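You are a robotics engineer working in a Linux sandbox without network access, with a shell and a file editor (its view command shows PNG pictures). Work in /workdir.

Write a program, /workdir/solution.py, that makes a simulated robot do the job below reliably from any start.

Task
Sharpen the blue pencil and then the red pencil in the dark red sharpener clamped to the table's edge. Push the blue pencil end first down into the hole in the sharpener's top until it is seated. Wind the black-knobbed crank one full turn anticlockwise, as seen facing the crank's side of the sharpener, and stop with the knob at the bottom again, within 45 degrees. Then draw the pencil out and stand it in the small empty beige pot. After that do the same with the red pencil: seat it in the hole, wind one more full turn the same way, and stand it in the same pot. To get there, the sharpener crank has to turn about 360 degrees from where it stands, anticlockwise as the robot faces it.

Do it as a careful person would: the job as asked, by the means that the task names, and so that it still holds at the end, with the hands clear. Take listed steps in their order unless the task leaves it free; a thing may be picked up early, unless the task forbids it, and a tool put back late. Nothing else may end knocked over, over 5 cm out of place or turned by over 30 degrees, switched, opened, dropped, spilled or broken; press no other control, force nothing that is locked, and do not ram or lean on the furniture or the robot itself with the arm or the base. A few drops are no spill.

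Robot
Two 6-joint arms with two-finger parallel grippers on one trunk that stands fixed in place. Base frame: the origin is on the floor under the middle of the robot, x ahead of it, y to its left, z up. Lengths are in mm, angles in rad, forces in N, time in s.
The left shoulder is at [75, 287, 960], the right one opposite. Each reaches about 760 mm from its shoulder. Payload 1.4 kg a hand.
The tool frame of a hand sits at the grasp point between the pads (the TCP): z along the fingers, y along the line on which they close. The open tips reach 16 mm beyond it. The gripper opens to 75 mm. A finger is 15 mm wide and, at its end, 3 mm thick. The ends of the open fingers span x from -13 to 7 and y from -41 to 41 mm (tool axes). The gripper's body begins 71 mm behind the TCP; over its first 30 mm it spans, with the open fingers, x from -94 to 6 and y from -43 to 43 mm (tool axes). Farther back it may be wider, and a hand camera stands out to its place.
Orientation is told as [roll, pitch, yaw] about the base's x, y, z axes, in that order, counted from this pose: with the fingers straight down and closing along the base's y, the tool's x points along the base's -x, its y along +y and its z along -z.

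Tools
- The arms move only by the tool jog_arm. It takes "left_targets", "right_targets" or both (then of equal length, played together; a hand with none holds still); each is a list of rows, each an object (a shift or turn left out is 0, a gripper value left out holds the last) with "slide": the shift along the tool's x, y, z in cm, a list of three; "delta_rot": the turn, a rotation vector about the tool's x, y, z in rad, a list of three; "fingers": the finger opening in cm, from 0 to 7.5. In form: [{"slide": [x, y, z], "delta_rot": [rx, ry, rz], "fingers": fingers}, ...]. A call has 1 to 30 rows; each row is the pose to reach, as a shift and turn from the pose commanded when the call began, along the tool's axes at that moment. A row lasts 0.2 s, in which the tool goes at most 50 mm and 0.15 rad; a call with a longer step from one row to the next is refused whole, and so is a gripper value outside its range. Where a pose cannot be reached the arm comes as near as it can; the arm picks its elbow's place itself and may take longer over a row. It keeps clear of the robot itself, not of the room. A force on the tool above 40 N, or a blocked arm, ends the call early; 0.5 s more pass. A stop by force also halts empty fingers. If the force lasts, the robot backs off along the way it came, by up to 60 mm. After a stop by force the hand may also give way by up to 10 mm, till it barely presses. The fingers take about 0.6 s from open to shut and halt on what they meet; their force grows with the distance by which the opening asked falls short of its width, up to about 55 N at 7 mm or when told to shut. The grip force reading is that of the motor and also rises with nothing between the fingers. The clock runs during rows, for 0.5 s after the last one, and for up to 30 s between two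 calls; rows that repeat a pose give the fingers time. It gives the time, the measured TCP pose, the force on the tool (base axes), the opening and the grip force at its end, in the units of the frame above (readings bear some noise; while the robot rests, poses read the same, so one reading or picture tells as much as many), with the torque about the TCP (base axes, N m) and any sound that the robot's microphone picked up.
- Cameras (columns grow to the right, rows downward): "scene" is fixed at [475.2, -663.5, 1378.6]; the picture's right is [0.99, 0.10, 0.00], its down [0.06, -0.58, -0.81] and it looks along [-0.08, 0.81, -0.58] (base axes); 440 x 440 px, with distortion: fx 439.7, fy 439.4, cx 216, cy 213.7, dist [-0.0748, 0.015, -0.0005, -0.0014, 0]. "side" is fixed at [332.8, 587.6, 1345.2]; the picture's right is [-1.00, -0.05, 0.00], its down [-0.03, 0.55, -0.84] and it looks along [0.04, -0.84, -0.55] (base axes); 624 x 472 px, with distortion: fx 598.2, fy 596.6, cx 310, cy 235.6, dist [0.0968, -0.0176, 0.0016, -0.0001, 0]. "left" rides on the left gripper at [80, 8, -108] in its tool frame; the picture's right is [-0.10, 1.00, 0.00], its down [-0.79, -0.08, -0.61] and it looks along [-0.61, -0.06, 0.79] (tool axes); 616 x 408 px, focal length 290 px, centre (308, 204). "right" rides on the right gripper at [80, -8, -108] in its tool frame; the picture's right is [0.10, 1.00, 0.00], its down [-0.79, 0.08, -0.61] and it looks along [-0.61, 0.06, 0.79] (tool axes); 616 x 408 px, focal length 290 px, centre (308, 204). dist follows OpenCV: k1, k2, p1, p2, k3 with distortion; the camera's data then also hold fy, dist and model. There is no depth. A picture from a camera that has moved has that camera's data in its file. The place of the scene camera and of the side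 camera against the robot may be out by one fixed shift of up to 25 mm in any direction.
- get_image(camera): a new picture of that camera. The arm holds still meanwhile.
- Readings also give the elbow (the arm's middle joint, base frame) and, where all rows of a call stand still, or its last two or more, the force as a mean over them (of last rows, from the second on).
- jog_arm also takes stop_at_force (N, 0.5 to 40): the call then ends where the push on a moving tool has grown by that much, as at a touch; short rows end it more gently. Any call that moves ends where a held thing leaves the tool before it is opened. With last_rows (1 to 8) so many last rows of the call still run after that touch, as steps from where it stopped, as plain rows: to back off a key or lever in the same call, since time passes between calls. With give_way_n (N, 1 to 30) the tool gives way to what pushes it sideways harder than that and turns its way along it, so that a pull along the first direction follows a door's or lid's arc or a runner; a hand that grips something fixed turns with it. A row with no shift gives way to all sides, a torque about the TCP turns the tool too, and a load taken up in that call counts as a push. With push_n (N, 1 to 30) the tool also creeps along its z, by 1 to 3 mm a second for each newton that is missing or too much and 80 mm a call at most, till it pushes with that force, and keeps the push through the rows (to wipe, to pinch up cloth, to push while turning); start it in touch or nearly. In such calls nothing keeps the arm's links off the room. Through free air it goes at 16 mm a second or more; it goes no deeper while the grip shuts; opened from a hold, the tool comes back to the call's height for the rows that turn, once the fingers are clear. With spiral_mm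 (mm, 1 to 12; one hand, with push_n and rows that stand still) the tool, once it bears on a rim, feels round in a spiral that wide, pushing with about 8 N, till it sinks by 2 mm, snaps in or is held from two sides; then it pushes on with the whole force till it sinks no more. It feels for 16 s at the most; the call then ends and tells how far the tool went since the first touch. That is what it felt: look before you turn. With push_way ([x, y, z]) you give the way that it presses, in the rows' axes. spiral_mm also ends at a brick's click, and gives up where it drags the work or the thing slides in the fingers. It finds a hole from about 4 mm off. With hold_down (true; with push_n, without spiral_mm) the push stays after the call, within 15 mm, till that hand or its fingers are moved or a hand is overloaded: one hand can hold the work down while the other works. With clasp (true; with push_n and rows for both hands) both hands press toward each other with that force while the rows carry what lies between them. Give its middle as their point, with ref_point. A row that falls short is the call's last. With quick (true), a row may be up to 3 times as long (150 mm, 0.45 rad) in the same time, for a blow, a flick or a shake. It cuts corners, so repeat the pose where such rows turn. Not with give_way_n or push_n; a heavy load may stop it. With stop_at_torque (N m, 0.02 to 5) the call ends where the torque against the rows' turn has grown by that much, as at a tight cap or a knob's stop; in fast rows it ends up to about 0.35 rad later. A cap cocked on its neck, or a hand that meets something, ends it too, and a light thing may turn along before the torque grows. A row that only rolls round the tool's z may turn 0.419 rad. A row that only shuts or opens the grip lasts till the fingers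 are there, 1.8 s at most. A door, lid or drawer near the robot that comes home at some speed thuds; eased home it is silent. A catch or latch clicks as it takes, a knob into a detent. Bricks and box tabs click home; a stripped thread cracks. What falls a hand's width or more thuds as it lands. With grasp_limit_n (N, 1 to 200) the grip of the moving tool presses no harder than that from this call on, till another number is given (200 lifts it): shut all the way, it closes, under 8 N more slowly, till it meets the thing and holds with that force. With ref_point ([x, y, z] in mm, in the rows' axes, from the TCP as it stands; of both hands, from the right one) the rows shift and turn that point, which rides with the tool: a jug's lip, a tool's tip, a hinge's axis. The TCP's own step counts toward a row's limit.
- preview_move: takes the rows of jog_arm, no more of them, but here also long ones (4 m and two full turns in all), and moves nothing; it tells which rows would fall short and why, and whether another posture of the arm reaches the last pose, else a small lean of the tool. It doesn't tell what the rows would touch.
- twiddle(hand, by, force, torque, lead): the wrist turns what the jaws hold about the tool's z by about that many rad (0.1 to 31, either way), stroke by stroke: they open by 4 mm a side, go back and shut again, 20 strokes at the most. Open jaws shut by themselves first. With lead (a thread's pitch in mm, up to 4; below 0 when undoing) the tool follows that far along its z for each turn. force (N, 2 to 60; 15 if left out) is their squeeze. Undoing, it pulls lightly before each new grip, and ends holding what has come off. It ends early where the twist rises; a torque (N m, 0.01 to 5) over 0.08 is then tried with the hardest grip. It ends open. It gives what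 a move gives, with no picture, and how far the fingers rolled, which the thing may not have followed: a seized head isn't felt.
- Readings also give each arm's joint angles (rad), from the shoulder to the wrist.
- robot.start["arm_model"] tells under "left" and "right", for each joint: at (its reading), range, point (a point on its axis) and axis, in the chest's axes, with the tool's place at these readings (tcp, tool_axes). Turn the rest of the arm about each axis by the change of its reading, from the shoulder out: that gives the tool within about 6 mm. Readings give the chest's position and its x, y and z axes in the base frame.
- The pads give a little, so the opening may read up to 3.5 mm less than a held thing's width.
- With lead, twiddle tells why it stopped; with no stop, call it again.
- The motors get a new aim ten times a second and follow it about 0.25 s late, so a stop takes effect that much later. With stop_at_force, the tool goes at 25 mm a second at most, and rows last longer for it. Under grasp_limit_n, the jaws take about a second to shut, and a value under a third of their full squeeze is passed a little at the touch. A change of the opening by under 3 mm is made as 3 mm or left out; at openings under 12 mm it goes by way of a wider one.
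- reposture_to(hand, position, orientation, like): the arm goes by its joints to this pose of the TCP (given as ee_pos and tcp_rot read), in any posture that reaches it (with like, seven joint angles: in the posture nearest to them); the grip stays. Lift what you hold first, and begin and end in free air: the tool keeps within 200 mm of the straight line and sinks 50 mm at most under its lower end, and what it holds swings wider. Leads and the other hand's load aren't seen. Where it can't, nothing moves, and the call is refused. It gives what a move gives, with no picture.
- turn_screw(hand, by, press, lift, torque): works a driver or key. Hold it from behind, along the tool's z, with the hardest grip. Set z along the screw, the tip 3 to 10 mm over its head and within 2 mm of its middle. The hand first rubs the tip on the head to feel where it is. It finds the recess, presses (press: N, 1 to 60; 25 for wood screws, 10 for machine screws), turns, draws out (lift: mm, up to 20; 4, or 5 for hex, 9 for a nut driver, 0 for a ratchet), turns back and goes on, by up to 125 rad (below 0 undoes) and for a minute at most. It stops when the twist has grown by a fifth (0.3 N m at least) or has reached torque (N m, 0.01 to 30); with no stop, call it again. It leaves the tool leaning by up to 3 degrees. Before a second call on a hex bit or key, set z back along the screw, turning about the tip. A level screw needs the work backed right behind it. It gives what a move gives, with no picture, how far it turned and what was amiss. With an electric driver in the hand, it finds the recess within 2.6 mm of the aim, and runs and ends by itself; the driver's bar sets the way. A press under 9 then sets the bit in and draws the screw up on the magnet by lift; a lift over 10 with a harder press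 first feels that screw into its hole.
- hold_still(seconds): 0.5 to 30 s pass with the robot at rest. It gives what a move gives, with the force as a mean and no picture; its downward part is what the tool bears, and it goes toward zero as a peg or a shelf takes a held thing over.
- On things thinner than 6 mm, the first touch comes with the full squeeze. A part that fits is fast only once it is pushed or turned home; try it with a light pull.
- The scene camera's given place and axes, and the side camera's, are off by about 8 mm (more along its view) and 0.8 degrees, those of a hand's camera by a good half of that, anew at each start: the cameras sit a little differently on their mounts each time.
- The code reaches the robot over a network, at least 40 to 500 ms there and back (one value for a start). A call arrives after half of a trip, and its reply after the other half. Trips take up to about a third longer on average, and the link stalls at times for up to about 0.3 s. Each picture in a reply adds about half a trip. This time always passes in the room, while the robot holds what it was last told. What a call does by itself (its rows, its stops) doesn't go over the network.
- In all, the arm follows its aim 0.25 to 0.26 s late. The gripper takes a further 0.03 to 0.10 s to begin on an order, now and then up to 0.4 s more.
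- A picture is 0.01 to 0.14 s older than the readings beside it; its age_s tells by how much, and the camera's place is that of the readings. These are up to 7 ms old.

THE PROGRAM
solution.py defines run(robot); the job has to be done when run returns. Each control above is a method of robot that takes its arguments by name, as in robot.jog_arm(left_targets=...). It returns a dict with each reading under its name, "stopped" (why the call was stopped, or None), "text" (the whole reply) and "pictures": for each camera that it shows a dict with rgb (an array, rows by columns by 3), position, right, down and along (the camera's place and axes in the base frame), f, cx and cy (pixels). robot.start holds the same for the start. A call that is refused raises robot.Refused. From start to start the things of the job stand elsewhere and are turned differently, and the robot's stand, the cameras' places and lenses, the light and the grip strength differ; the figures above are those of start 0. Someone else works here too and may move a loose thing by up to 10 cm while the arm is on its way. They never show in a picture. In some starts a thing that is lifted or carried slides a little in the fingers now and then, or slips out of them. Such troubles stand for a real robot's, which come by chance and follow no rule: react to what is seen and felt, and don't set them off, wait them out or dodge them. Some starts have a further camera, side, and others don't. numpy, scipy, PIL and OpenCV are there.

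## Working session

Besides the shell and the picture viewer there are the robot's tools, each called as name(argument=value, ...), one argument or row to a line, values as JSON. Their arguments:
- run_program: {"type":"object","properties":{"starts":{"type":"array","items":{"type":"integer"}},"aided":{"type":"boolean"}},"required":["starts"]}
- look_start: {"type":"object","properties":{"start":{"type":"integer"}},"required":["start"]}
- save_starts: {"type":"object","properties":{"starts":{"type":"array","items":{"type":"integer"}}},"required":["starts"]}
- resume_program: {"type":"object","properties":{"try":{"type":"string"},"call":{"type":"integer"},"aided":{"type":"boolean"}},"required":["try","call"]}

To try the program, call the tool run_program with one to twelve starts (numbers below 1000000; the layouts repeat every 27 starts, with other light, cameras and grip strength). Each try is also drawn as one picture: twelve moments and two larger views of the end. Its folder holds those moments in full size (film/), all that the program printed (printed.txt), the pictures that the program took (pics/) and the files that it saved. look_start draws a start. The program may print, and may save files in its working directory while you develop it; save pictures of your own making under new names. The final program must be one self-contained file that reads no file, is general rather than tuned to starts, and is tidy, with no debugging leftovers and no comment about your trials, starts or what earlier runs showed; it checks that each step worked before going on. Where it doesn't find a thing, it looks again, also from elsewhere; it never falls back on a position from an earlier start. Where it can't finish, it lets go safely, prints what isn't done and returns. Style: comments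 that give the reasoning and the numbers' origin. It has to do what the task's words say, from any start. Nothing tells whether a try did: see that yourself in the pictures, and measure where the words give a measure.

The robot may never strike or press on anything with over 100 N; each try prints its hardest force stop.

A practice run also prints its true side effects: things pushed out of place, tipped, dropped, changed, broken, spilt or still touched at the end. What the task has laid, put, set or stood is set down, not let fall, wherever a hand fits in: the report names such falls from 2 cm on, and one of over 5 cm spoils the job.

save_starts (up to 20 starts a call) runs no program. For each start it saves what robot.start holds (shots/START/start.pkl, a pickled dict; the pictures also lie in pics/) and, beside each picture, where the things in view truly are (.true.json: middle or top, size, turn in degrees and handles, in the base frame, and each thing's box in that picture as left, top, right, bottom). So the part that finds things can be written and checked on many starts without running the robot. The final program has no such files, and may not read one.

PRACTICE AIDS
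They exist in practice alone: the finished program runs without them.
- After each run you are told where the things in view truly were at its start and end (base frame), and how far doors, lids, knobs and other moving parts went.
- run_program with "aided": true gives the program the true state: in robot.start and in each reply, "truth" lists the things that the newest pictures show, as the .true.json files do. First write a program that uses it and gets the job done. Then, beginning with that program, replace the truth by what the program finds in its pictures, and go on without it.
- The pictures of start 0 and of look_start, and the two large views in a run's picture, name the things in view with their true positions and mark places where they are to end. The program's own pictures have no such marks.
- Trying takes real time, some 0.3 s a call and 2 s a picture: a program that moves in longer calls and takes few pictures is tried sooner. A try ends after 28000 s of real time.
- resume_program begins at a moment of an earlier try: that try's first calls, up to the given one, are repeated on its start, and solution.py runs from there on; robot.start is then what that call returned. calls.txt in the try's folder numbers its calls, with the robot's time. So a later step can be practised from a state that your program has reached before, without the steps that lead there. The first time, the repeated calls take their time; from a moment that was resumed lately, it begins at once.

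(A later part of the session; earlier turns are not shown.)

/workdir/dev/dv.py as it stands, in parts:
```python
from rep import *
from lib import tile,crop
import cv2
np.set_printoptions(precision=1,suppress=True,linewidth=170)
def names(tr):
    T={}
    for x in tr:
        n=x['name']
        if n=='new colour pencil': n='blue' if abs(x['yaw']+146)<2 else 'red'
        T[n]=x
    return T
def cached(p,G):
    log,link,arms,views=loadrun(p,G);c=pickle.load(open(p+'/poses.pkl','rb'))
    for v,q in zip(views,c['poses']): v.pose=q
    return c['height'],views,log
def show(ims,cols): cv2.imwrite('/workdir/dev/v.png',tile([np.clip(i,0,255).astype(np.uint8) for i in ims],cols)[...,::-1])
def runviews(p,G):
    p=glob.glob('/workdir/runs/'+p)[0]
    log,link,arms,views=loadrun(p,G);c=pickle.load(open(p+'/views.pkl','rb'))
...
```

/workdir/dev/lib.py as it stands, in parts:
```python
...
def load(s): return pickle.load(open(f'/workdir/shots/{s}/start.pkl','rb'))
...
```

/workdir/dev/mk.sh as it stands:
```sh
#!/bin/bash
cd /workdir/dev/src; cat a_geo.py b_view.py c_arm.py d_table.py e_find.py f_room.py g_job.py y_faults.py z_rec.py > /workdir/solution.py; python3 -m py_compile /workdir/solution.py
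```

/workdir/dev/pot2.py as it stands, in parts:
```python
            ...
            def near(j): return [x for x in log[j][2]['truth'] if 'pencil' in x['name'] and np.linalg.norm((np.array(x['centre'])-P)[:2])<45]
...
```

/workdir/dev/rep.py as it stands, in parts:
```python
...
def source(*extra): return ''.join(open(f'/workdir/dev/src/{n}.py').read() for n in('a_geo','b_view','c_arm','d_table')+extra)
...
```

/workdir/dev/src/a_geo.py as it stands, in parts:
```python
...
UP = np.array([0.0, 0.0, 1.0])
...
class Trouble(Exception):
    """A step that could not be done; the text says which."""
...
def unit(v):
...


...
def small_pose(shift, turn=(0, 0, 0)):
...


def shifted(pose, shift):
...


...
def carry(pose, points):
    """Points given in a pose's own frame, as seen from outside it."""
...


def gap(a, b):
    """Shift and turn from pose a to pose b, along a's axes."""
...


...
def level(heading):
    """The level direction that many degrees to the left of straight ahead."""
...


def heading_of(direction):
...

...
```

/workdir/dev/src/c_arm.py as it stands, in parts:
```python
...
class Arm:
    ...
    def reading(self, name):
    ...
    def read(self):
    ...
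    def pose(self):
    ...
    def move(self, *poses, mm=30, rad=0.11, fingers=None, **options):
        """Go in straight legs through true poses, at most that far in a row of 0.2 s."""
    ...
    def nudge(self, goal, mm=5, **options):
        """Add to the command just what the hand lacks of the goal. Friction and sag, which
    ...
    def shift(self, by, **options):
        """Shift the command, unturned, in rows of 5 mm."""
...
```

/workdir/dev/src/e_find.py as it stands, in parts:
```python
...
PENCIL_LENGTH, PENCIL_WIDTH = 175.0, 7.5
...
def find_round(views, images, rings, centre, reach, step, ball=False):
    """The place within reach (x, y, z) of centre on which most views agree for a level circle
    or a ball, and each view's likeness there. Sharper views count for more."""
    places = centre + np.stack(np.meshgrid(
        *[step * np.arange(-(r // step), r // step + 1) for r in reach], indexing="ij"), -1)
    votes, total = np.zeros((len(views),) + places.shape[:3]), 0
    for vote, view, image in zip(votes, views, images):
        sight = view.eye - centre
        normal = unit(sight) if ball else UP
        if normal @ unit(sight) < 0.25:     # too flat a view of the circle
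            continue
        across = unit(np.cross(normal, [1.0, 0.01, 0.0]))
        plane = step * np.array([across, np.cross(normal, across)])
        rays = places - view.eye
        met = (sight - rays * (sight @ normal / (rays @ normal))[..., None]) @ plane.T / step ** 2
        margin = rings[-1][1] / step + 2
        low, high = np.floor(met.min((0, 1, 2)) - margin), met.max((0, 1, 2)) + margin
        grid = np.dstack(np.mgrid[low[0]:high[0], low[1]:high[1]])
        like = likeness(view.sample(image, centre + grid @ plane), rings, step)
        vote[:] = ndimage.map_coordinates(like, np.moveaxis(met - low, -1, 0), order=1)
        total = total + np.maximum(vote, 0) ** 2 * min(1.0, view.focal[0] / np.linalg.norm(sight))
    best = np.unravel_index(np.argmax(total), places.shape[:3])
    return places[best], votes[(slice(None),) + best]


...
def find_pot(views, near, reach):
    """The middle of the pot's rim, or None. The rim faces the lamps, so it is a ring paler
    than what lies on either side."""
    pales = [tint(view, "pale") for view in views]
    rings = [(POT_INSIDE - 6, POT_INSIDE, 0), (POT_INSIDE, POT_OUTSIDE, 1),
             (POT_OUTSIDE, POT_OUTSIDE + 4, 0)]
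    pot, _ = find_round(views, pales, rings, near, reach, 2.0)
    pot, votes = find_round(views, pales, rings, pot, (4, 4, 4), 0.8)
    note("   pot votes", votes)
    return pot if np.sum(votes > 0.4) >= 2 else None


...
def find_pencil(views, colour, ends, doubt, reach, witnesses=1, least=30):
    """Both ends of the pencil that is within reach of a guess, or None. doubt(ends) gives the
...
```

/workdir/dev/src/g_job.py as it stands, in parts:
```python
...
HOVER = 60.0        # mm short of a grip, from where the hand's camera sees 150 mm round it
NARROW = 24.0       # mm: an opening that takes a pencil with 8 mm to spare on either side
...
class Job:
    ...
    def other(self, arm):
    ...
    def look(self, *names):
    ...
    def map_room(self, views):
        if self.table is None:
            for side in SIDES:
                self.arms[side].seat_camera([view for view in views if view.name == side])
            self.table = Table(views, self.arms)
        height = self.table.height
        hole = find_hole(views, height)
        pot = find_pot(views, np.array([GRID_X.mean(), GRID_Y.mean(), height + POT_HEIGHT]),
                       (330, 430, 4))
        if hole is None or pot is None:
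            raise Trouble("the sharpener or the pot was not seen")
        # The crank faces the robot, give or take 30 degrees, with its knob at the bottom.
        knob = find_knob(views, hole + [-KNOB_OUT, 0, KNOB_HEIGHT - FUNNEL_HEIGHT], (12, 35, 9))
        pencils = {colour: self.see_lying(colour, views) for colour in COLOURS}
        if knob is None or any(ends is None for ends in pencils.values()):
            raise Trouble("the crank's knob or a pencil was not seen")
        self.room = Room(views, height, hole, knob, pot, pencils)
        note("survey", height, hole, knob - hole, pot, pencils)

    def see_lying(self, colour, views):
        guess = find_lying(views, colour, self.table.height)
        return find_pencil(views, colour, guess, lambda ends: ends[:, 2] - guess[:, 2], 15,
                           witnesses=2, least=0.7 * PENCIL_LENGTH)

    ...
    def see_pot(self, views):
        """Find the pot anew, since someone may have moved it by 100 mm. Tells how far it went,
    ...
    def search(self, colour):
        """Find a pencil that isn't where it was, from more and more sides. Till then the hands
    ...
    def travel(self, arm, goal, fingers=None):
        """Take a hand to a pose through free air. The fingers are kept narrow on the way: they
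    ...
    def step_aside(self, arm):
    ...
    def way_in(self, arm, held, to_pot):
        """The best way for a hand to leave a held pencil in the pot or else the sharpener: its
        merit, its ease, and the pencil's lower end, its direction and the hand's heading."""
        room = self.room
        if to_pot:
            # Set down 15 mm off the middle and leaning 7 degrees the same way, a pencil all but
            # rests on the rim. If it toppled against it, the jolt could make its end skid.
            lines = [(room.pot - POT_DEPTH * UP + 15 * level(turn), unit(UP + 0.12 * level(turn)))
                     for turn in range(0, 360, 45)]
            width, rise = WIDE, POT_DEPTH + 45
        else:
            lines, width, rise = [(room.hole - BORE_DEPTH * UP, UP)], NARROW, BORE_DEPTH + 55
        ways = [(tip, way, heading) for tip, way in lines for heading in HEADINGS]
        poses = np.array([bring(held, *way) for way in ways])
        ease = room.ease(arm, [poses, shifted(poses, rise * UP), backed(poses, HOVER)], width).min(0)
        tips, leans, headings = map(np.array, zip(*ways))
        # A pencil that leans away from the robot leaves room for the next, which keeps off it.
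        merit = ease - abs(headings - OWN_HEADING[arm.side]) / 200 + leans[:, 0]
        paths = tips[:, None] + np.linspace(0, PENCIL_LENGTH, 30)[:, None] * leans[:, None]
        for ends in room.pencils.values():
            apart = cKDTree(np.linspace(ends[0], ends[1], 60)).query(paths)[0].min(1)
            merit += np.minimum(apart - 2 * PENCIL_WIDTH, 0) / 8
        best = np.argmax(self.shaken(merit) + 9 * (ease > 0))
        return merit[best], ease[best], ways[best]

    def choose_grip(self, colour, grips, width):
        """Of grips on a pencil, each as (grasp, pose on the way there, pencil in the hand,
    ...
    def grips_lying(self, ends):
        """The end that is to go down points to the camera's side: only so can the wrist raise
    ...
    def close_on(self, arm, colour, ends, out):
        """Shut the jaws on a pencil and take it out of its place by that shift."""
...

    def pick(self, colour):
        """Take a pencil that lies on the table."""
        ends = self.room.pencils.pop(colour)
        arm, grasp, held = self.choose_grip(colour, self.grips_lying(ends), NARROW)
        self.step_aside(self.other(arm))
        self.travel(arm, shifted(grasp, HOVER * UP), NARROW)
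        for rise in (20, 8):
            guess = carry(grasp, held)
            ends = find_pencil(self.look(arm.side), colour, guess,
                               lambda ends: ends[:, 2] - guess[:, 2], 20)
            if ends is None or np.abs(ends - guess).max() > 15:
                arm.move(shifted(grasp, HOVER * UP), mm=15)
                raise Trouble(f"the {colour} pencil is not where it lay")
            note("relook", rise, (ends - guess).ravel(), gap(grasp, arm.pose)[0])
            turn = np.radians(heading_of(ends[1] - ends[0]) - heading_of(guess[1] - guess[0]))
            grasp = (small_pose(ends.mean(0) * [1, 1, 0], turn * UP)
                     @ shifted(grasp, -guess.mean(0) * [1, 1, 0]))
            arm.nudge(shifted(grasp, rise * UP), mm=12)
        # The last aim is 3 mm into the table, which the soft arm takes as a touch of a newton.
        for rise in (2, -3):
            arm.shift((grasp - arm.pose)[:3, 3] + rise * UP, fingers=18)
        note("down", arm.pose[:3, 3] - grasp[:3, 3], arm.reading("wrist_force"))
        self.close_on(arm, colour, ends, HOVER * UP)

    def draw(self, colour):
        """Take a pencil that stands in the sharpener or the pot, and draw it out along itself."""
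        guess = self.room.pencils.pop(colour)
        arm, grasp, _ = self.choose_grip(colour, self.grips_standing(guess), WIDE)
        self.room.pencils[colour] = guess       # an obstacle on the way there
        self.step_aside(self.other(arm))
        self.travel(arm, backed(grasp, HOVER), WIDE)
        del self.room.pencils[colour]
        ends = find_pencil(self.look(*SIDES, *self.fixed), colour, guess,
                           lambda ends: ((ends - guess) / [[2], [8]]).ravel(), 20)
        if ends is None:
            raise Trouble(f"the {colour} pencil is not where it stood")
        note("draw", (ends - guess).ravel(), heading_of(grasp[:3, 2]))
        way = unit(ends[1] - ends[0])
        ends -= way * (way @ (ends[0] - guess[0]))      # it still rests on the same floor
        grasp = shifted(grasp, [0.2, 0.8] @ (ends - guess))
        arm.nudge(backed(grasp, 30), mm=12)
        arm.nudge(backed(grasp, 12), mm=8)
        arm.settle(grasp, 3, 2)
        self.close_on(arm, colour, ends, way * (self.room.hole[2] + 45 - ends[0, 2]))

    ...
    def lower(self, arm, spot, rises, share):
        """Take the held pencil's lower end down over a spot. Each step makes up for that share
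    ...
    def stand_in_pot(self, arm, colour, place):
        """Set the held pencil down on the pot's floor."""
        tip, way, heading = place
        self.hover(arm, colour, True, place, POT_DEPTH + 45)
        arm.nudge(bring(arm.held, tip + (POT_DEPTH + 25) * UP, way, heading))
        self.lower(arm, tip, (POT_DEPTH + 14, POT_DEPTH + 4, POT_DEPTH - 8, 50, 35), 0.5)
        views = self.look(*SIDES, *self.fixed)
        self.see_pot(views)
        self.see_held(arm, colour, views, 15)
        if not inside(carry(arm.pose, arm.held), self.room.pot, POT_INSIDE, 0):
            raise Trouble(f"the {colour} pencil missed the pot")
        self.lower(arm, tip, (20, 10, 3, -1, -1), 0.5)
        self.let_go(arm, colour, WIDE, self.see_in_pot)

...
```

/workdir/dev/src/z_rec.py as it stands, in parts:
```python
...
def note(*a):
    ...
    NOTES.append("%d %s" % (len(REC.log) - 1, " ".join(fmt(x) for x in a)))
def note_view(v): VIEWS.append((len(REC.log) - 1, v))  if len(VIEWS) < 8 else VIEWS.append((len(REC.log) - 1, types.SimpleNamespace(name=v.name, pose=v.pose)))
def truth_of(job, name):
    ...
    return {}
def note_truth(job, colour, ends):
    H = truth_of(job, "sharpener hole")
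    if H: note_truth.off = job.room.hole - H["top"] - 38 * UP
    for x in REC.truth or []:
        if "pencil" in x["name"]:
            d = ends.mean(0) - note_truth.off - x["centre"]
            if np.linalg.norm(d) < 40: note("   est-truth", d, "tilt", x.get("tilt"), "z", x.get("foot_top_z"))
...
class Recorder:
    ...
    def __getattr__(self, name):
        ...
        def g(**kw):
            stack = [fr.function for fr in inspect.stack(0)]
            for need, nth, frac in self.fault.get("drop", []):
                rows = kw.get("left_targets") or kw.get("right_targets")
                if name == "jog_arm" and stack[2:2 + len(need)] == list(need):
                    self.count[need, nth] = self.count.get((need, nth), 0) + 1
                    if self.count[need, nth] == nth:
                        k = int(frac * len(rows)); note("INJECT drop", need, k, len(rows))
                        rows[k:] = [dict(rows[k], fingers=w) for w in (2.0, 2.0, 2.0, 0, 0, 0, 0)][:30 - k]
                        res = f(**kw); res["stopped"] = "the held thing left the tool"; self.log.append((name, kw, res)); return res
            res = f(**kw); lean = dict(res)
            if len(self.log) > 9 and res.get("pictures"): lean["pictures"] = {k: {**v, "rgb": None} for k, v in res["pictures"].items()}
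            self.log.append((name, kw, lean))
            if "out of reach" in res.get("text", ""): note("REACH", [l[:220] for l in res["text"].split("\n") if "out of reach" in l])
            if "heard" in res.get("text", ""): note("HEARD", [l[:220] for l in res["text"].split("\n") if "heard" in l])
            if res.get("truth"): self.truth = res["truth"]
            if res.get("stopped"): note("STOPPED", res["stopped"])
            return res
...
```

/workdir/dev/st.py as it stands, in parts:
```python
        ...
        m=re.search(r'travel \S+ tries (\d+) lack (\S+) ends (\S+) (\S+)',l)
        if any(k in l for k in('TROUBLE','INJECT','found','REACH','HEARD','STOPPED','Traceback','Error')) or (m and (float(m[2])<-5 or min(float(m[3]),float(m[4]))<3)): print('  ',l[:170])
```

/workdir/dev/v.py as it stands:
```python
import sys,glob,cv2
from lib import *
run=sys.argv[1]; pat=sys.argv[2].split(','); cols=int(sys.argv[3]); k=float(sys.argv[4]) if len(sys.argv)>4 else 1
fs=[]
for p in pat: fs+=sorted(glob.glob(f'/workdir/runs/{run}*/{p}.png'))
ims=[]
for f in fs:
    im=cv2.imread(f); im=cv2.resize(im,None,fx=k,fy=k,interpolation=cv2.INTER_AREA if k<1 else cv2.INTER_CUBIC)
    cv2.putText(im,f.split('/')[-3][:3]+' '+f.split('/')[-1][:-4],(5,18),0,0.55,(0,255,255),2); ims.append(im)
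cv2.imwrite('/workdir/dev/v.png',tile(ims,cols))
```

```bash
cd /workdir/dev; python3 st.py 015; head -1 ../runs/015_start57/notes.txt; python3 pot2.py "015_*" 2>&1 | grep -v -i -e deprec -e R.append; python3 - <<'EOF'
import pickle
log=pickle.load(open('/workdir/runs/015_start59/log.pkl','rb'))
last={}
for i,(n,kw,r) in enumerate(log):
    for x in r.get('truth') or []:
        if x['name']=='brush pot' and x['centre']!=last: print(i,n,x['centre'],r.get('left_ee_pos'),r.get('right_ee_pos'));last=x['centre']
EOF
grep -n -e " pot \[" -e TROUBLE -e INJECT -e leave ../runs/015_start59/notes.txt
```

```text
== 015_start54 ['308 rss MB 377 cpu 81.9']
   303 found see_in_pot [712.1 -128.6 754.3 611.4 -116.2 896.9]
   308 found see_in_pot [667.4 -143.5 758.1 748.5 -90.0 903.6]
== 015_start55 ['312 rss MB 376 cpu 79.6']
   132 TROUBLE the pot has been moved
   307 found see_in_pot [673.7 40.9 754.1 631.8 41.3 924.0]
   312 found see_in_pot [686.6 49.7 754.3 709.9 68.9 926.7]
== 015_start56 ['321 rss MB 376 cpu 88.6']
   162 HEARD [heard: thud]
   162 STOPPED stopped in row 10 (right hand): the held thing left the tool; the commanded pose is now the measured one
   162 TROUBLE the pencil slipped out of the fingers
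   169 found see_lying [370.0 57.5 753.9 500.9 -58.7 754.0]
   316 found see_in_pot [584.9 25.4 754.5 585.4 49.8 927.8]
   321 found see_in_pot [588.1 -1.4 754.4 579.9 -26.5 927.4]
== 015_start57 ['326 rss MB 388 cpu 88.3']
   9 travel left tries 1 lack 0.00 ends 71.8 -1.84 length 337.5
   18 travel left tries 4 lack -0.63 ends -3.2 50.9 length 565.3
   320 found see_in_pot [512.8 -135.6 753.2 532.6 -136.4 927.1]
   326 found see_in_pot [498.1 -120.2 753.3 492.9 -93.7 926.2]
== 015_start58 ['339 rss MB 382 cpu 82.4']
   140 TROUBLE the pot has been moved
   333 found see_in_pot [664.0 -134.7 750.9 642.9 -115.3 923.6]
   339 found see_in_pot [684.3 -154.1 750.9 697.5 -166.4 925.0]
== 015_start59 ['345 rss MB 382 cpu 96.3']
   19 TROUBLE the fingers missed the blue pencil
   26 found see_lying [392.2 55.6 749.6 405.5 -118.9 749.6]
   26 travel left tries 0 lack 0.00 ends 100.1 -12.9 length 408.9
   35 travel left tries 4 lack 0.00 ends -13.0 51.2 length 517.5
   339 found see_in_pot [513.2 -177.6 751.0 534.3 -161.3 924.0]
   345 found see_in_pot [496.6 -195.8 750.5 476.3 -216.2 923.1]
== 015_start60 ['324 rss MB 381 cpu 87.4']
   312 travel left tries 0 lack 0.00 ends -3.4 108.7 length 276.1
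   318 found see_in_pot [488.6 -15.8 753.9 511.4 -15.3 927.4]
   324 found see_in_pot [476.8 -12.4 757.8 469.3 27.5 928.0]
== 015_start61 ['325 rss MB 382 cpu 85.6']
   313 travel left tries 0 lack 0.00 ends -8.3 79.8 length 406.3
   319 found see_in_pot [619.5 -10.0 754.7 632.1 -28.1 928.3]
   325 found see_in_pot [597.0 7.4 754.7 578.6 26.3 927.7]
0 cwd /workdir/runs/015_start57
6 start57 r r 25 foot 756 along 25 across -2 rel  -40 jump [-0.  1. -2.] after dir -4
6 start58 r r 25 foot 756 along 25 across -1 rel -105 jump [-0.  1.  0.] after dir -3
7 start60 l r 27 foot 756 along 27 across -1 rel   50 jump [ 0.  0. -0.] after dir 2
7 start61 r r 27 foot 756 along 27 across 1 rel  -85 jump [ 0. -0. -0.] after dir 0
8 start56 l r 27 foot 757 along 27 across -2 rel  140 jump [-1.  0. -2.] after dir -4
8 start60 l r 25 foot 756 along 25 across 0 rel  130 jump [-0.  0. -1.] after dir 2
8 start61 l r 25 foot 756 along 25 across 1 rel -175 jump [-1.  0. -2.] after dir 3
9 start56 r r 26 foot 756 along 26 across 1 rel -130 jump [-1. -0. -1.] after dir 0
9 start57 l r 25 foot 756 along 25 across 1 rel  140 jump [ 0.  0. -1.] after dir 4
9 start58 l r 24 foot 756 along 24 across 3 rel -175 jump [ 0. -0.  0.] after dir 6
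9 start59 l r 27 foot 759 along 27 across 0 rel   85 jump [ 1. -0.  1.] after dir -3
9 start59 r r 26 foot 756 along 26 across 1 rel -175 jump [0. 0. 0.] after dir 2
10 start55 l r 23 foot 756 along 23 across 1 rel  105 jump [ 0. -0.  0.] after dir -2
13 start55 l r 28 foot 764 along 28 across 0 rel -180 jump [-1.  0. -2.] after dir 0
33 start54 r r 24 foot 756 along 23 across -4 rel  -25 jump [1. 1. 1.] after dir 64
33 start54 r r 26 foot 756 along 25 across -4 rel   45 jump [ 0. -0. -0.] after dir 93
0 start [513.0, -116.0, 790.0] [266.4, 64.6, 1021.7] [289.2, -165.2, 1021.3]
10 jog_arm [482.0, -193.0, 790.0] [361.6, 251.5, 1021.0] [407.8, -85.5, 831.3]
15 jog_arm [500.0, -190.0, 790.0] [361.4, 251.3, 1020.9] [427.2, -80.6, 788.2]
16 jog_arm [501.0, -190.0, 790.0] [361.3, 251.3, 1020.8] [429.0, -80.3, 781.0]
18 jog_arm [501.0, -189.0, 790.0] [361.3, 251.4, 1020.8] [430.4, -80.1, 780.1]
19 jog_arm [502.0, -189.0, 790.0] [361.2, 251.4, 1020.8] [416.0, -100.9, 830.3]
21:19 TROUBLE the fingers missed the blue pencil
25:26 pot [-10.0 -72.8 0.0]
40:35 leave 0.92 [[480.1 27.7 808.0] [0.0 0.0 1.0] -70.0]
118:150 leave 1.00 [[515.1 -176.5 752.0] [0.1 0.1 1.0] -40.0]
129:157 pot [0.0 0.0 0.0]
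136:167 pot [0.0 0.0 0.0]
164:188 leave 1.00 [[480.1 27.7 808.0] [0.0 0.0 1.0] 40.0]
243:303 leave 1.00 [[493.9 -197.7 752.0] [-0.1 -0.1 1.0] 40.0]
254:311 pot [0.0 0.8 0.0]
261:321 pot [0.0 -0.8 0.0]
280:339 pot [0.0 0.0 0.0]
291:345 pot [0.0 0.0 0.0]
```

```bash
cd /workdir/dev; sed -n 1,42p ../runs/015_start59/notes.txt | cut -c1-200 | grep -v shown; python3 v.py 015_start59 "pics/01[0-9]_*" 3 0.7
```

```text
0 cwd /workdir/runs/015_start59
8    pot votes [0.6 0.7 0.0 0.6 0.3 0.7 0.6 0.0]
8    knob votes [0.7 0.8 0.8 0.8 0.8 0.8 0.7 0.0]
8    pencil blue -0.50 {scene0:[0.1 0.2] right1:[0.1 -0.0] left2:[-0.2 -0.3] side3:[0.2 0.1] left4:[-0.4 -0.3] right5:[0.0 -0.1] left6:[0.1 0.3]}
8    pencil red -0.50 {scene0:[-0.1 -0.1] right1:[-0.2 -0.2] left2:[0.0 -0.0] side3:[0.2 0.4] left4:[0.3 0.0] left6:[-0.2 -0.1]}
8 survey 746.0 [480.1 27.7 846.0] [-66.0 -0.5 -77.0] [514.5 -114.3 826.0] {blue:[[392.1 55.6 749.5] [405.5 -118.9 749.4]] red:[[287.3 -64.5 749.6] [400.4 -198.0 749.6]]}
8 plan left True 0.74 0.89 [[112.0 0.3 13.9] [-63.0 0.3 14.0]]
8 plan right True 0.90 0.95 [[123.9 -0.0 62.1] [-40.6 -0.0 2.3]]
8 travel left tries 0 lack 0.00 ends 66.1 100.9 length 155.0
9 travel right tries 0 lack 0.00 ends 126.9 44.6 length 320.0
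11    pencil blue 1.50 {right0:[0.0 0.0]}
11 relook 20 [0.2 -1.5 -0.0 0.2 -1.5 -0.0] [20.3 2.6 -60.1]
13    pencil blue 0.50 {right0:[0.0 0.0]}
13 relook 8 [0.1 -0.5 -0.0 -0.0 -0.5 -0.0] [9.5 1.1 -23.6]
16 down [24.0 5.9 14.3] [-11.5 -1.4 31.1]
17 grip 0.00 45.7 [115.7 -31.0 71.0 -47.4 -30.6 7.5]
19 TROUBLE the fingers missed the blue pencil
19 travel left tries 0 lack 0.00 ends 99.8 100.9 length 2.51
20 travel right tries 0 lack 0.00 ends 44.2 96.2 length 399.2
26    pot votes [0.2 0.7 0.7 0.6]
26 pot [-10.0 -72.8 0.0]
26    pencil blue -0.50 {left0:[-0.1 -0.2] right1:[-0.1 -0.1] scene2:[-0.0 0.2] side3:[0.2 0.1]}
26 found see_lying [392.2 55.6 749.6 405.5 -118.9 749.6]
26 plan left True 0.82 0.89 [[112.0 0.3 13.8] [-63.0 0.3 13.8]]
26 plan right True 0.68 0.62 [[130.3 0.0 37.6] [-42.1 0.0 7.2]]
26 travel left tries 0 lack 0.00 ends 100.1 -12.9 length 408.9
28    pencil blue 2.50 {left0:[-0.0 0.0]}
28 relook 20 [0.0 -2.5 -0.0 0.1 -2.5 -0.0] [2.5 16.6 -61.3]
30    pencil blue 0.50 {left0:[0.0 -0.0]}
30 relook 8 [-0.1 -0.5 -0.0 0.1 -0.5 -0.0] [1.1 7.1 -23.6]
33 down [-0.8 0.0 2.0] [-6.5 7.7 2.8]
34 grip 6.2 59.2 [112.6 0.5 16.5 -62.4 0.6 15.9]
35 leave 0.92 [[480.1 27.7 808.0] [0.0 0.0 1.0] -70.0]
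35 travel left tries 4 lack 0.00 ends -13.0 51.2 length 517.5
36 watch right 40.0 40.0 1.00 66
```

View /workdir/dev/v.png

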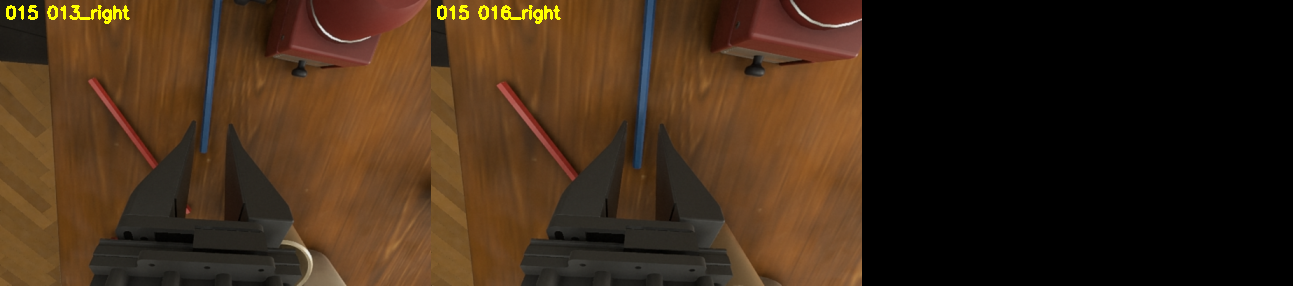

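```bash
cd /workdir/dev; grep -v -e shown -e stroke -e "  grip" -e knob ../runs/015_start54/notes.txt | awk '($1>=118 && $1<=156)' | cut -c1-180; python3 - <<'EOF'
import pickle
log=pickle.load(open('/workdir/runs/015_start54/log.pkl','rb'))
for i in list(range(138,152))+list(range(284,297)):
    n,kw,r=log[i]
    print(i,n[:3],[(x['centre'],x['tilt']) for x in r['truth'] if ('pencil' in x['name'] or 'pot' in x['name']) and x['centre'][0]>600],r.get('right_ee_pos'),r.get('right_grip_width'))
EOF
```

```text
122    pencil blue -0.50 {left0:[-0.4 -0.8] right1:[0.9 0.0] scene2:[0.8 1.3]}
122 draw [-0.4 1.3 -0.5 -1.7 2.5 -0.5] 39.9
126 grip 6.9 55.4 [133.4 -1.7 39.4 -35.6 -0.1 -6.0]
127 leave 1.00 [[693.9 -116.9 752.7] [0.1 0.1 1.0] 0.0]
127 travel right tries 0 lack 0.00 ends 31.5 41.3 length 239.9
128 watch left -110.0 -50.0 0.88 32
128 travel left tries 0 lack 0.00 ends 90.0 41.7 length 251.5
131 watch left -55.0 -50.0 0.88 32
131 travel left tries 0 lack 0.00 ends 29.8 26.5 length 6.6
134    pencil blue -2.50 {left0:[-0.1 -0.1] left1:[0.0 0.5] scene2:[0.1 -0.4]}
134 held [1.7 1.2 3.2 1.4 0.8 4.4] tip [698.7 -113.6 873.7] top [13.6 13.9 173.9]
134    est-truth [2.1 -2.0 2.0] tilt 174 z [874.0 1049.0]
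134    pot votes [0.6 0.6 0.6]
134 pot [-0.8 0.0 0.0]
136    down 88.0 [-2.2 -1.2 5.4] lag 4.1 [-1.8 -0.9 1.0] 6.9
137    down 78.0 [-0.3 0.3 5.5] lag 9.7 [0.3 0.3 1.4] 6.9
138    down 66.0 [1.6 -0.4 0.4] lag 10.3 [-1.6 -0.4 1.3] 6.9
139    down 50 [0.9 0.6 -1.5] lag 8.8 [-2.3 -0.6 2.0] 6.9
140    down 35 [0.2 0.8 0.2] lag 9.1 [1.3 0.4 2.3] 6.9
143    pot votes [0.6 -0.0 0.5]
143 pot [0.0 0.0 0.0]
143    pencil blue 2.50 {left0:[-0.3 -0.2] right1:[0.0 0.3] scene2:[0.3 0.3]}
143 held [-2.3 -0.7 -0.9 -2.0 1.1 -2.3] tip [694.0 -116.5 790.5] top [14.8 16.9 173.6]
143    est-truth [0.0 0.5 4.5] tilt 173 z [789.0 964.0]
144    down 20 [-0.9 -0.5 0.9] lag 10.1 [0.6 0.5 2.3] 6.9
145    down 10 [-0.3 -0.7 -2.0] lag 8.2 [0.8 -0.2 1.7] 6.9
146    down 3 [0.3 -0.1 2.2] lag 10.5 [0.1 0.9 0.9] 6.9
147    down -1 [2.1 0.5 5.1] lag 15.7 [0.4 0.2 3.2] 6.9
148    down -1 [5.2 0.7 4.6] lag 20.4 [-0.5 -0.6 3.5] 6.9
153    pencil blue 3.5 {right1:[0.0 -0.0] scene2:[-0.0 -0.0]}
153    pencil blue 0.50 {left0:[-0.2 -0.2] right1:[0.1 0.0] scene2:[0.2 0.2]}
153 standing [29.0 1.6 -70.3] [-14.9 19.3] [-61.7 38.2 74.9]
153    est-truth [1.7 -1.0 0.3] tilt 147 z [756.0 908.0]
153 plan left False -3.0 -1.94 [[76.8 0.0 -13.3] [-87.6 -0.0 46.6]]
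153 plan right True 1.29 1.00 [[95.8 0.0 31.5] [-76.5 -0.0 1.1]]
153 travel left tries 0 lack 0.00 ends 51.2 87.4 length 253.1
154 travel right tries 0 lack 0.00 ends 3.6 59.7 length 584.5
138 jog [([695.0, -105.0, 908.0], 173), ([675.0, -122.0, 790.0], 0)] [698.6, -102.8, 961.4] 6.9
139 jog [([695.0, -105.0, 890.0], 173), ([675.0, -122.0, 790.0], 0)] [698.0, -101.7, 943.5] 6.9
140 jog [([695.0, -105.0, 877.0], 173), ([675.0, -122.0, 790.0], 0)] [697.3, -101.5, 930.3] 6.9
141 get [([695.0, -105.0, 877.0], 173), ([675.0, -122.0, 790.0], 0)] None None
142 get [([695.0, -105.0, 876.0], 173), ([675.0, -122.0, 790.0], 0)] None None
143 get [([695.0, -105.0, 876.0], 173), ([675.0, -122.0, 790.0], 0)] None None
144 jog [([693.0, -106.0, 860.0], 173), ([675.0, -122.0, 790.0], 0)] [696.0, -102.5, 913.6] 6.9
145 jog [([694.0, -105.0, 847.0], 173), ([675.0, -122.0, 790.0], 0)] [697.2, -102.5, 900.8] 6.9
146 jog [([695.0, -105.0, 844.0], 173), ([675.0, -122.0, 790.0], 0)] [697.6, -102.0, 898.0] 6.9
147 jog [([696.0, -105.0, 843.0], 173), ([675.0, -122.0, 790.0], 0)] [698.3, -101.7, 897.0] 6.9
148 jog [([698.0, -105.0, 843.0], 174), ([677.0, -120.0, 790.0], 0)] [699.6, -102.2, 896.7] 6.9
149 jog [([664.0, -96.0, 838.0], 156), ([676.0, -120.0, 790.0], 0)] [699.7, -102.5, 896.5] 39.9
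150 jog [([658.0, -103.0, 832.0], 147), ([676.0, -120.0, 790.0], 0)] [642.2, -103.9, 905.4] 39.9
151 get [([658.0, -103.0, 832.0], 147), ([676.0, -120.0, 790.0], 0)] None None
284 jog [([656.0, -106.0, 832.0], 147), ([676.0, -120.0, 790.0], 0), ([694.0, -137.0, 880.0], 5)] [697.4, -142.8, 935.8] 6.6
285 get [([656.0, -106.0, 832.0], 147), ([676.0, -120.0, 790.0], 0), ([694.0, -138.0, 880.0], 5)] None None
286 get [([656.0, -106.0, 832.0], 147), ([676.0, -120.0, 790.0], 0), ([694.0, -138.0, 879.0], 5)] None None
287 get [([656.0, -106.0, 832.0], 147), ([676.0, -120.0, 790.0], 0), ([694.0, -138.0, 879.0], 5)] None None
288 jog [([656.0, -106.0, 832.0], 147), ([676.0, -120.0, 790.0], 0), ([693.0, -139.0, 864.0], 5)] [695.3, -141.6, 920.1] 6.6
289 jog [([656.0, -106.0, 832.0], 147), ([676.0, -120.0, 790.0], 0), ([691.0, -140.0, 855.0], 5)] [693.7, -141.9, 911.3] 6.6
290 jog [([656.0, -106.0, 832.0], 147), ([676.0, -120.0, 790.0], 0), ([690.0, -140.0, 846.0], 5)] [693.1, -141.4, 902.4] 6.6
291 jog [([656.0, -106.0, 832.0], 147), ([676.0, -120.0, 790.0], 0), ([690.0, -139.0, 843.0], 5)] [692.7, -140.8, 899.7] 6.6
292 jog [([656.0, -106.0, 832.0], 147), ([676.0, -120.0, 790.0], 0), ([690.0, -139.0, 843.0], 5)] [692.8, -140.8, 899.7] 6.6
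293 jog [([656.0, -106.0, 832.0], 147), ([676.0, -120.0, 790.0], 0), ([700.0, -132.0, 843.0], 11)] [693.5, -139.7, 901.1] 39.6
294 jog [([653.0, -114.0, 830.0], 146), ([676.0, -120.0, 790.0], 0), ([699.0, -112.0, 831.0], 33)] [640.9, -123.3, 912.3] 39.6
295 get [([653.0, -114.0, 830.0], 146), ([676.0, -120.0, 790.0], 0), ([699.0, -112.0, 831.0], 33)] None None
296 get [([653.0, -114.0, 830.0], 146), ([676.0, -120.0, 790.0], 0), ([699.0, -112.0, 831.0], 33)] None None
```

```bash
cd /workdir/dev; cat > potfp.py <<'EOF'
from dv import *
import re
G={'note':lambda*a:None,'note_view':lambda*a:None,'note_truth':lambda*a:None}
src=source('e_find','f_room','g_job')
src=src.replace("    best = np.unravel_index(np.argmax(total), places.shape[:3])\n","    if EXCL is not None: total = total * (np.linalg.norm(places - EXCL, axis=-1) > 14)\n    best = np.unravel_index(np.argmax(total), places.shape[:3])\n").replace('note("   pot votes", votes)','V.append(votes)')
exec(src,G);G['V']=V=[]
for p in sorted(glob.glob('/workdir/runs/'+sys.argv[1])):
    views,log,arms=runviews(p.split('/')[-1],G)
    t=open(p+'/notes.txt').read();pot=np.array(re.search(r'survey \S+ \[.*?\] \[.*?\] \[(.*?)\]',t).group(1).split(),float)
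    groups=[views[:4]]+[[v for v in views if i-4<v.i<=i] for i in map(int,re.findall(r'^(\d+) standing',t,re.M))]
    out=[]
    for g in groups[:5]:
        G['EXCL']=None;G['find_pot'](g,pot,(110,110,0));a=np.sort(V[-1])[-2]
        G['EXCL']=pot;G['find_pot'](g,pot,(110,110,0));b=np.sort(V[-1])[-2]
        out.append('%.2f/%.2f'%(a,b))
    print(p[14:],*out)
EOF
python3 potfp.py "012_*"; python3 potfp.py "015_start5[456]"; grep -h -E "^[0-9]+ down \[" ../runs/01[1-5]*/notes.txt | cut -d' ' -f2- | awk '{printf "%s; ", $0} END{print ""}' | sed 's/down //g' | cut -c1-2600
```

```text
012_start38 0.60/0.06 0.64/0.03 0.02/0.08 0.37/0.15 0.37/0.15
012_start39 0.69/0.14 0.65/0.14 0.69/0.02 0.52/0.13 0.55/0.04
012_start40 0.71/0.10 0.72/0.12 0.70/0.14 0.59/0.15 0.61/0.02
012_start41 0.63/0.11 0.63/0.12 0.58/0.00 0.50/0.11 0.49/-0.00
012_start42 0.65/0.16 0.67/0.17 0.57/0.15 0.55/0.15 0.54/0.02
012_start43 0.66/0.03 0.70/0.00 0.71/0.16 0.52/0.16 0.49/0.02
012_start44 0.71/0.12 0.72/0.12 0.65/0.10 0.59/0.11 0.60/0.14
012_start45 0.67/0.14 0.67/0.12 0.62/0.09 0.60/0.13 0.63/0.01
015_start54 0.61/0.08 0.58/0.12 0.01/0.00 0.48/0.09 0.00/-0.00
015_start55 0.71/0.15 0.62/0.12 0.57/0.09 0.44/0.11 0.00/0.00
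015_start56 0.67/0.15 0.60/0.14 -0.01/-0.00 0.58/0.12 0.02/0.13
[0.2 -0.3 1.2] [-4.2 5.0 1.9]; [-0.7 -0.6 -1.2] [-3.7 -4.2 3.6]; [-1.3 1.0 0.2] [-6.2 5.6 2.5]; [0.2 -0.3 0.0] [-1.0 -0.1 2.9]; [-0.6 -0.3 -0.5] [-4.4 -1.4 3.1]; [-0.3 -0.1 -0.9] [-1.7 -0.1 3.8]; [0.9 -0.5 -0.1] [-1.0 0.1 3.3]; [-0.6 -1.0 -0.4] [-2.3 -6.1 3.8]; [-0.1 0.2 1.3] [2.9 -4.7 3.9]; [0.9 0.2 -0.9] [-0.6 -1.4 4.2]; [1.3 -1.3 0.0] [1.0 -0.6 3.5]; [-1.2 -2.1 0.5] [-3.8 -4.6 4.1]; [0.2 0.4 -0.1] [-0.7 0.7 3.8]; [0.0 0.5 -0.7] [-0.6 -1.5 3.3]; [0.2 0.1 0.7] [-3.6 4.5 2.8]; [-1.0 -1.4 0.1] [-2.7 -3.7 3.7]; [-0.7 0.1 0.7] [-1.9 2.2 3.3]; [-1.2 -1.6 -0.5] [-2.3 -2.0 3.7]; [0.4 0.1 1.0] [0.9 -0.6 2.7]; [-0.1 -0.2 -0.2] [-2.6 -2.7 3.6]; [1.9 -2.6 1.6] [5.5 -4.4 3.7]; [-0.5 -0.2 -0.4] [-0.6 -0.4 4.1]; [0.0 -0.6 0.9] [1.5 -0.5 2.9]; [0.6 0.4 -0.5] [0.3 1.2 4.4]; [0.9 -1.4 -1.1] [0.4 0.1 2.0]; [-0.4 -0.6 -0.9] [-2.2 -2.3 3.6]; [-1.7 1.7 1.2] [-5.3 5.4 2.3]; [0.3 -0.3 0.1] [-2.8 -4.3 2.7]; [0.2 -0.6 0.3] [4.0 -3.3 3.9]; [-0.3 0.7 -0.1] [-1.5 -3.0 4.2]; [-1.5 0.1 0.9] [-5.7 7.3 1.7]; [-1.4 -1.3 -0.0] [-3.0 -4.0 4.6]; [-2.4 3.8 -9.3] [-2.1 2.2 0.4]; [0.6 0.3 1.5] [-1.1 -0.9 5.7]; [-0.9 -1.1 0.4] [-3.4 -2.4 5.2]; [-1.3 -0.9 -0.0] [-3.7 -3.1 4.3]; [3.0 -3.8 0.7] [1.2 -1.3 2.2]; [-0.5 -0.0 0.0] [-5.2 -5.1 4.2]; [0.2 -0.0 0.2] [-4.9 -1.4 3.7]; [-2.9 -1.4 0.6] [-3.3 -4.5 5.3]; [0.2 -0.9 1.4] [1.8 -2.3 2.4]; [0.6 -0.3 -0.4] [2.4 3.4 2.3]; [1.1 -1.0 1.1] [0.1 -0.6 3.7]; [-0.6 0.4 -0.5] [-0.6 -0.2 4.9]; [-1.7 -0.6 0.8] [-9.2 -5.2 2.4]; [-1.5 1.7 0.8] [-4.9 7.1 4.1]; [1.0 0.6 -0.6] [0.2 -1.0 3.8]; [0.6 -1.5 -0.2] [-1.6 1.9 2.2]; [-0.0 0.2 0.0] [-1.5 -1.9 2.8]; [24.0 5.9 14.3] [-11.5 -1.4 31.1]; [-0.8 0.0 2.0] [-6.5 7.7 2.8]; [-1.1 -0.4 -0.7] [-2.7 -3.7 5.5]; [-1.6 -0.7 -1.0] [-3.5 -2.2 4.2]; [-0.1 0.4 -0.9] [-1.5 0.1 2.9];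 [1.4 -0.8 1.3] [4.0 -5.6 4.1]; [-0.4 0.3 -0.8] [-0.1 -1.4 3.0]; 
```

```bash
cd /workdir/dev; python3 - <<'EOF'
p='src/g_job.py';s=open(p).read()
def rep(a,b):
    global s
    assert s.count(a)==1,(s.count(a),a);s=s.replace(a,b)
rep("Set down 15 mm off the middle and leaning 7 degrees","Set down 13 mm off the middle and leaning 8 degrees")
rep("15 * level(turn), unit(UP + 0.12 * level(turn))","13 * level(turn), unit(UP + 0.14 * level(turn))")
a=s.index("    def pick(self, colour):");b=s.index("    def draw(self, colour):")
s=s[:a]+'''    def reach_down(self, arm, colour, grasp, held):
        """Lower the open fingers to the table astride a pencil, and tell where its ends are.
        Twice on the way the aim is renewed, and the pot is seen not to have come too near."""
        for rise in (20, 8):
            views = self.look(arm.side, self.other(arm).side, *self.fixed)
            if (self.see_pot(views) or 0) > 5:
                raise Trouble("the pot has been moved")
            guess = carry(grasp, held)
            ends = find_pencil(views[:1], colour, guess, lambda ends: ends[:, 2] - guess[:, 2], 20)
            if ends is None or np.abs(ends - guess).max() > 15:
                raise Trouble(f"the {colour} pencil is not where it lay")
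            note("relook", rise, (ends - guess).ravel(), gap(grasp, arm.pose)[0])
            turn = np.radians(heading_of(ends[1] - ends[0]) - heading_of(guess[1] - guess[0]))
            grasp = (small_pose(ends.mean(0) * [1, 1, 0], turn * UP)
                     @ shifted(grasp, -guess.mean(0) * [1, 1, 0]))
            arm.nudge(shifted(grasp, rise * UP), mm=12)
        # The last aim is 3 mm into the table, which the soft arm takes as a touch of a newton.
        for rise in (2, -3):
            arm.shift((grasp - arm.pose)[:3, 3] + rise * UP, fingers=18)
            note("down", arm.pose[:3, 3] - grasp[:3, 3], arm.reading("wrist_force"))
            if np.linalg.norm((grasp - arm.pose)[:3, 3]) > 15:
                raise Trouble(f"something keeps the hand from the {colour} pencil")
        return ends

    def pick(self, colour):
        """Take a pencil that lies on the table."""
        ends = self.room.pencils.pop(colour)
        arm, grasp, held = self.choose_grip(colour, self.grips_lying(ends), NARROW)
        self.step_aside(self.other(arm))
        self.travel(arm, shifted(grasp, HOVER * UP), NARROW)
        try:
            ends = self.reach_down(arm, colour, grasp, held)
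        except Trouble:
            arm.move(shifted(grasp, HOVER * UP), mm=15)
            raise
        self.close_on(arm, colour, ends, HOVER * UP)

'''+s[b:]
rep('''        self.lower(arm, tip, (20, 10, 3, -1, -1), 0.5)
''','''        self.lower(arm, tip, (20, 10, 4), 0.5)
        # The floor shows in that the pencil stops following. What the aim went too deep is taken
        # back, or the hand would spring as it opens and flick the pencil across the pot.
        for rise in (0, -3, -6):
            self.lower(arm, tip, [rise], 0.5)
            excess = carry(arm.pose, arm.held[0])[2] - tip[2] - rise
            if excess > 1.5:
                arm.shift(excess * UP)
                break
        note("release")
''')
rep("lambda ends: ends[:, 2] - guess[:, 2], 15,\n                           witnesses=2, least=0.7 * PENCIL_LENGTH)","lambda ends: (ends - guess)[:, 2] / 3, 15,\n                           witnesses=2, least=0.7 * PENCIL_LENGTH)")
open(p,'w').write(s)
p='src/e_find.py';s=open(p).read()
rep("np.sum(votes > 0.4) >= 2","np.sum(votes > 0.3) >= 2")
open(p,'w').write(s)
p='src/z_rec.py';s=open(p).read()
rep("stack[2:2 + len(need)]","stack[3:3 + len(need)]")
open(p,'w').write(s)
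EOF
cat > src/y_faults.py <<'EOF'
DRAW = ("move", "close_on", "draw"); LIFT = ("move", "close_on", "pick"); CARRY = ("move", "travel", "hover")
FAULTS_HERE = {
    62: dict(noside=True, drop=[(DRAW, 1, 0.3)]),
    63: dict(drop=[(DRAW, 1, 0.9)]),
    64: dict(drop=[(CARRY, 1, 0.35), (DRAW, 2, 0.6)]),
    65: dict(drop=[(CARRY, 2, 0.5)]),
    66: dict(noside=True, drop=[(CARRY, 3, 0.6)]),
    67: dict(drop=[(CARRY, 4, 0.95)]),
    68: dict(drop=[(CARRY, 1, 0.7)]),
    69: dict(drop=[(CARRY, 4, 0.3)]),
}
EOF
./mk.sh; sed -i "s/(release|down -1 )',l) and not re.match(r'\\\\d+ +(release|down -1 |down -6)',L\[k+1\])/(release)',l)/" pot2.py; grep -n release pot2.py; sed -i "s/'found',/'found see_l','found see_in_h',/" st.py
```

```text
8:        if re.match(r'\d+ +(release)',l):
```

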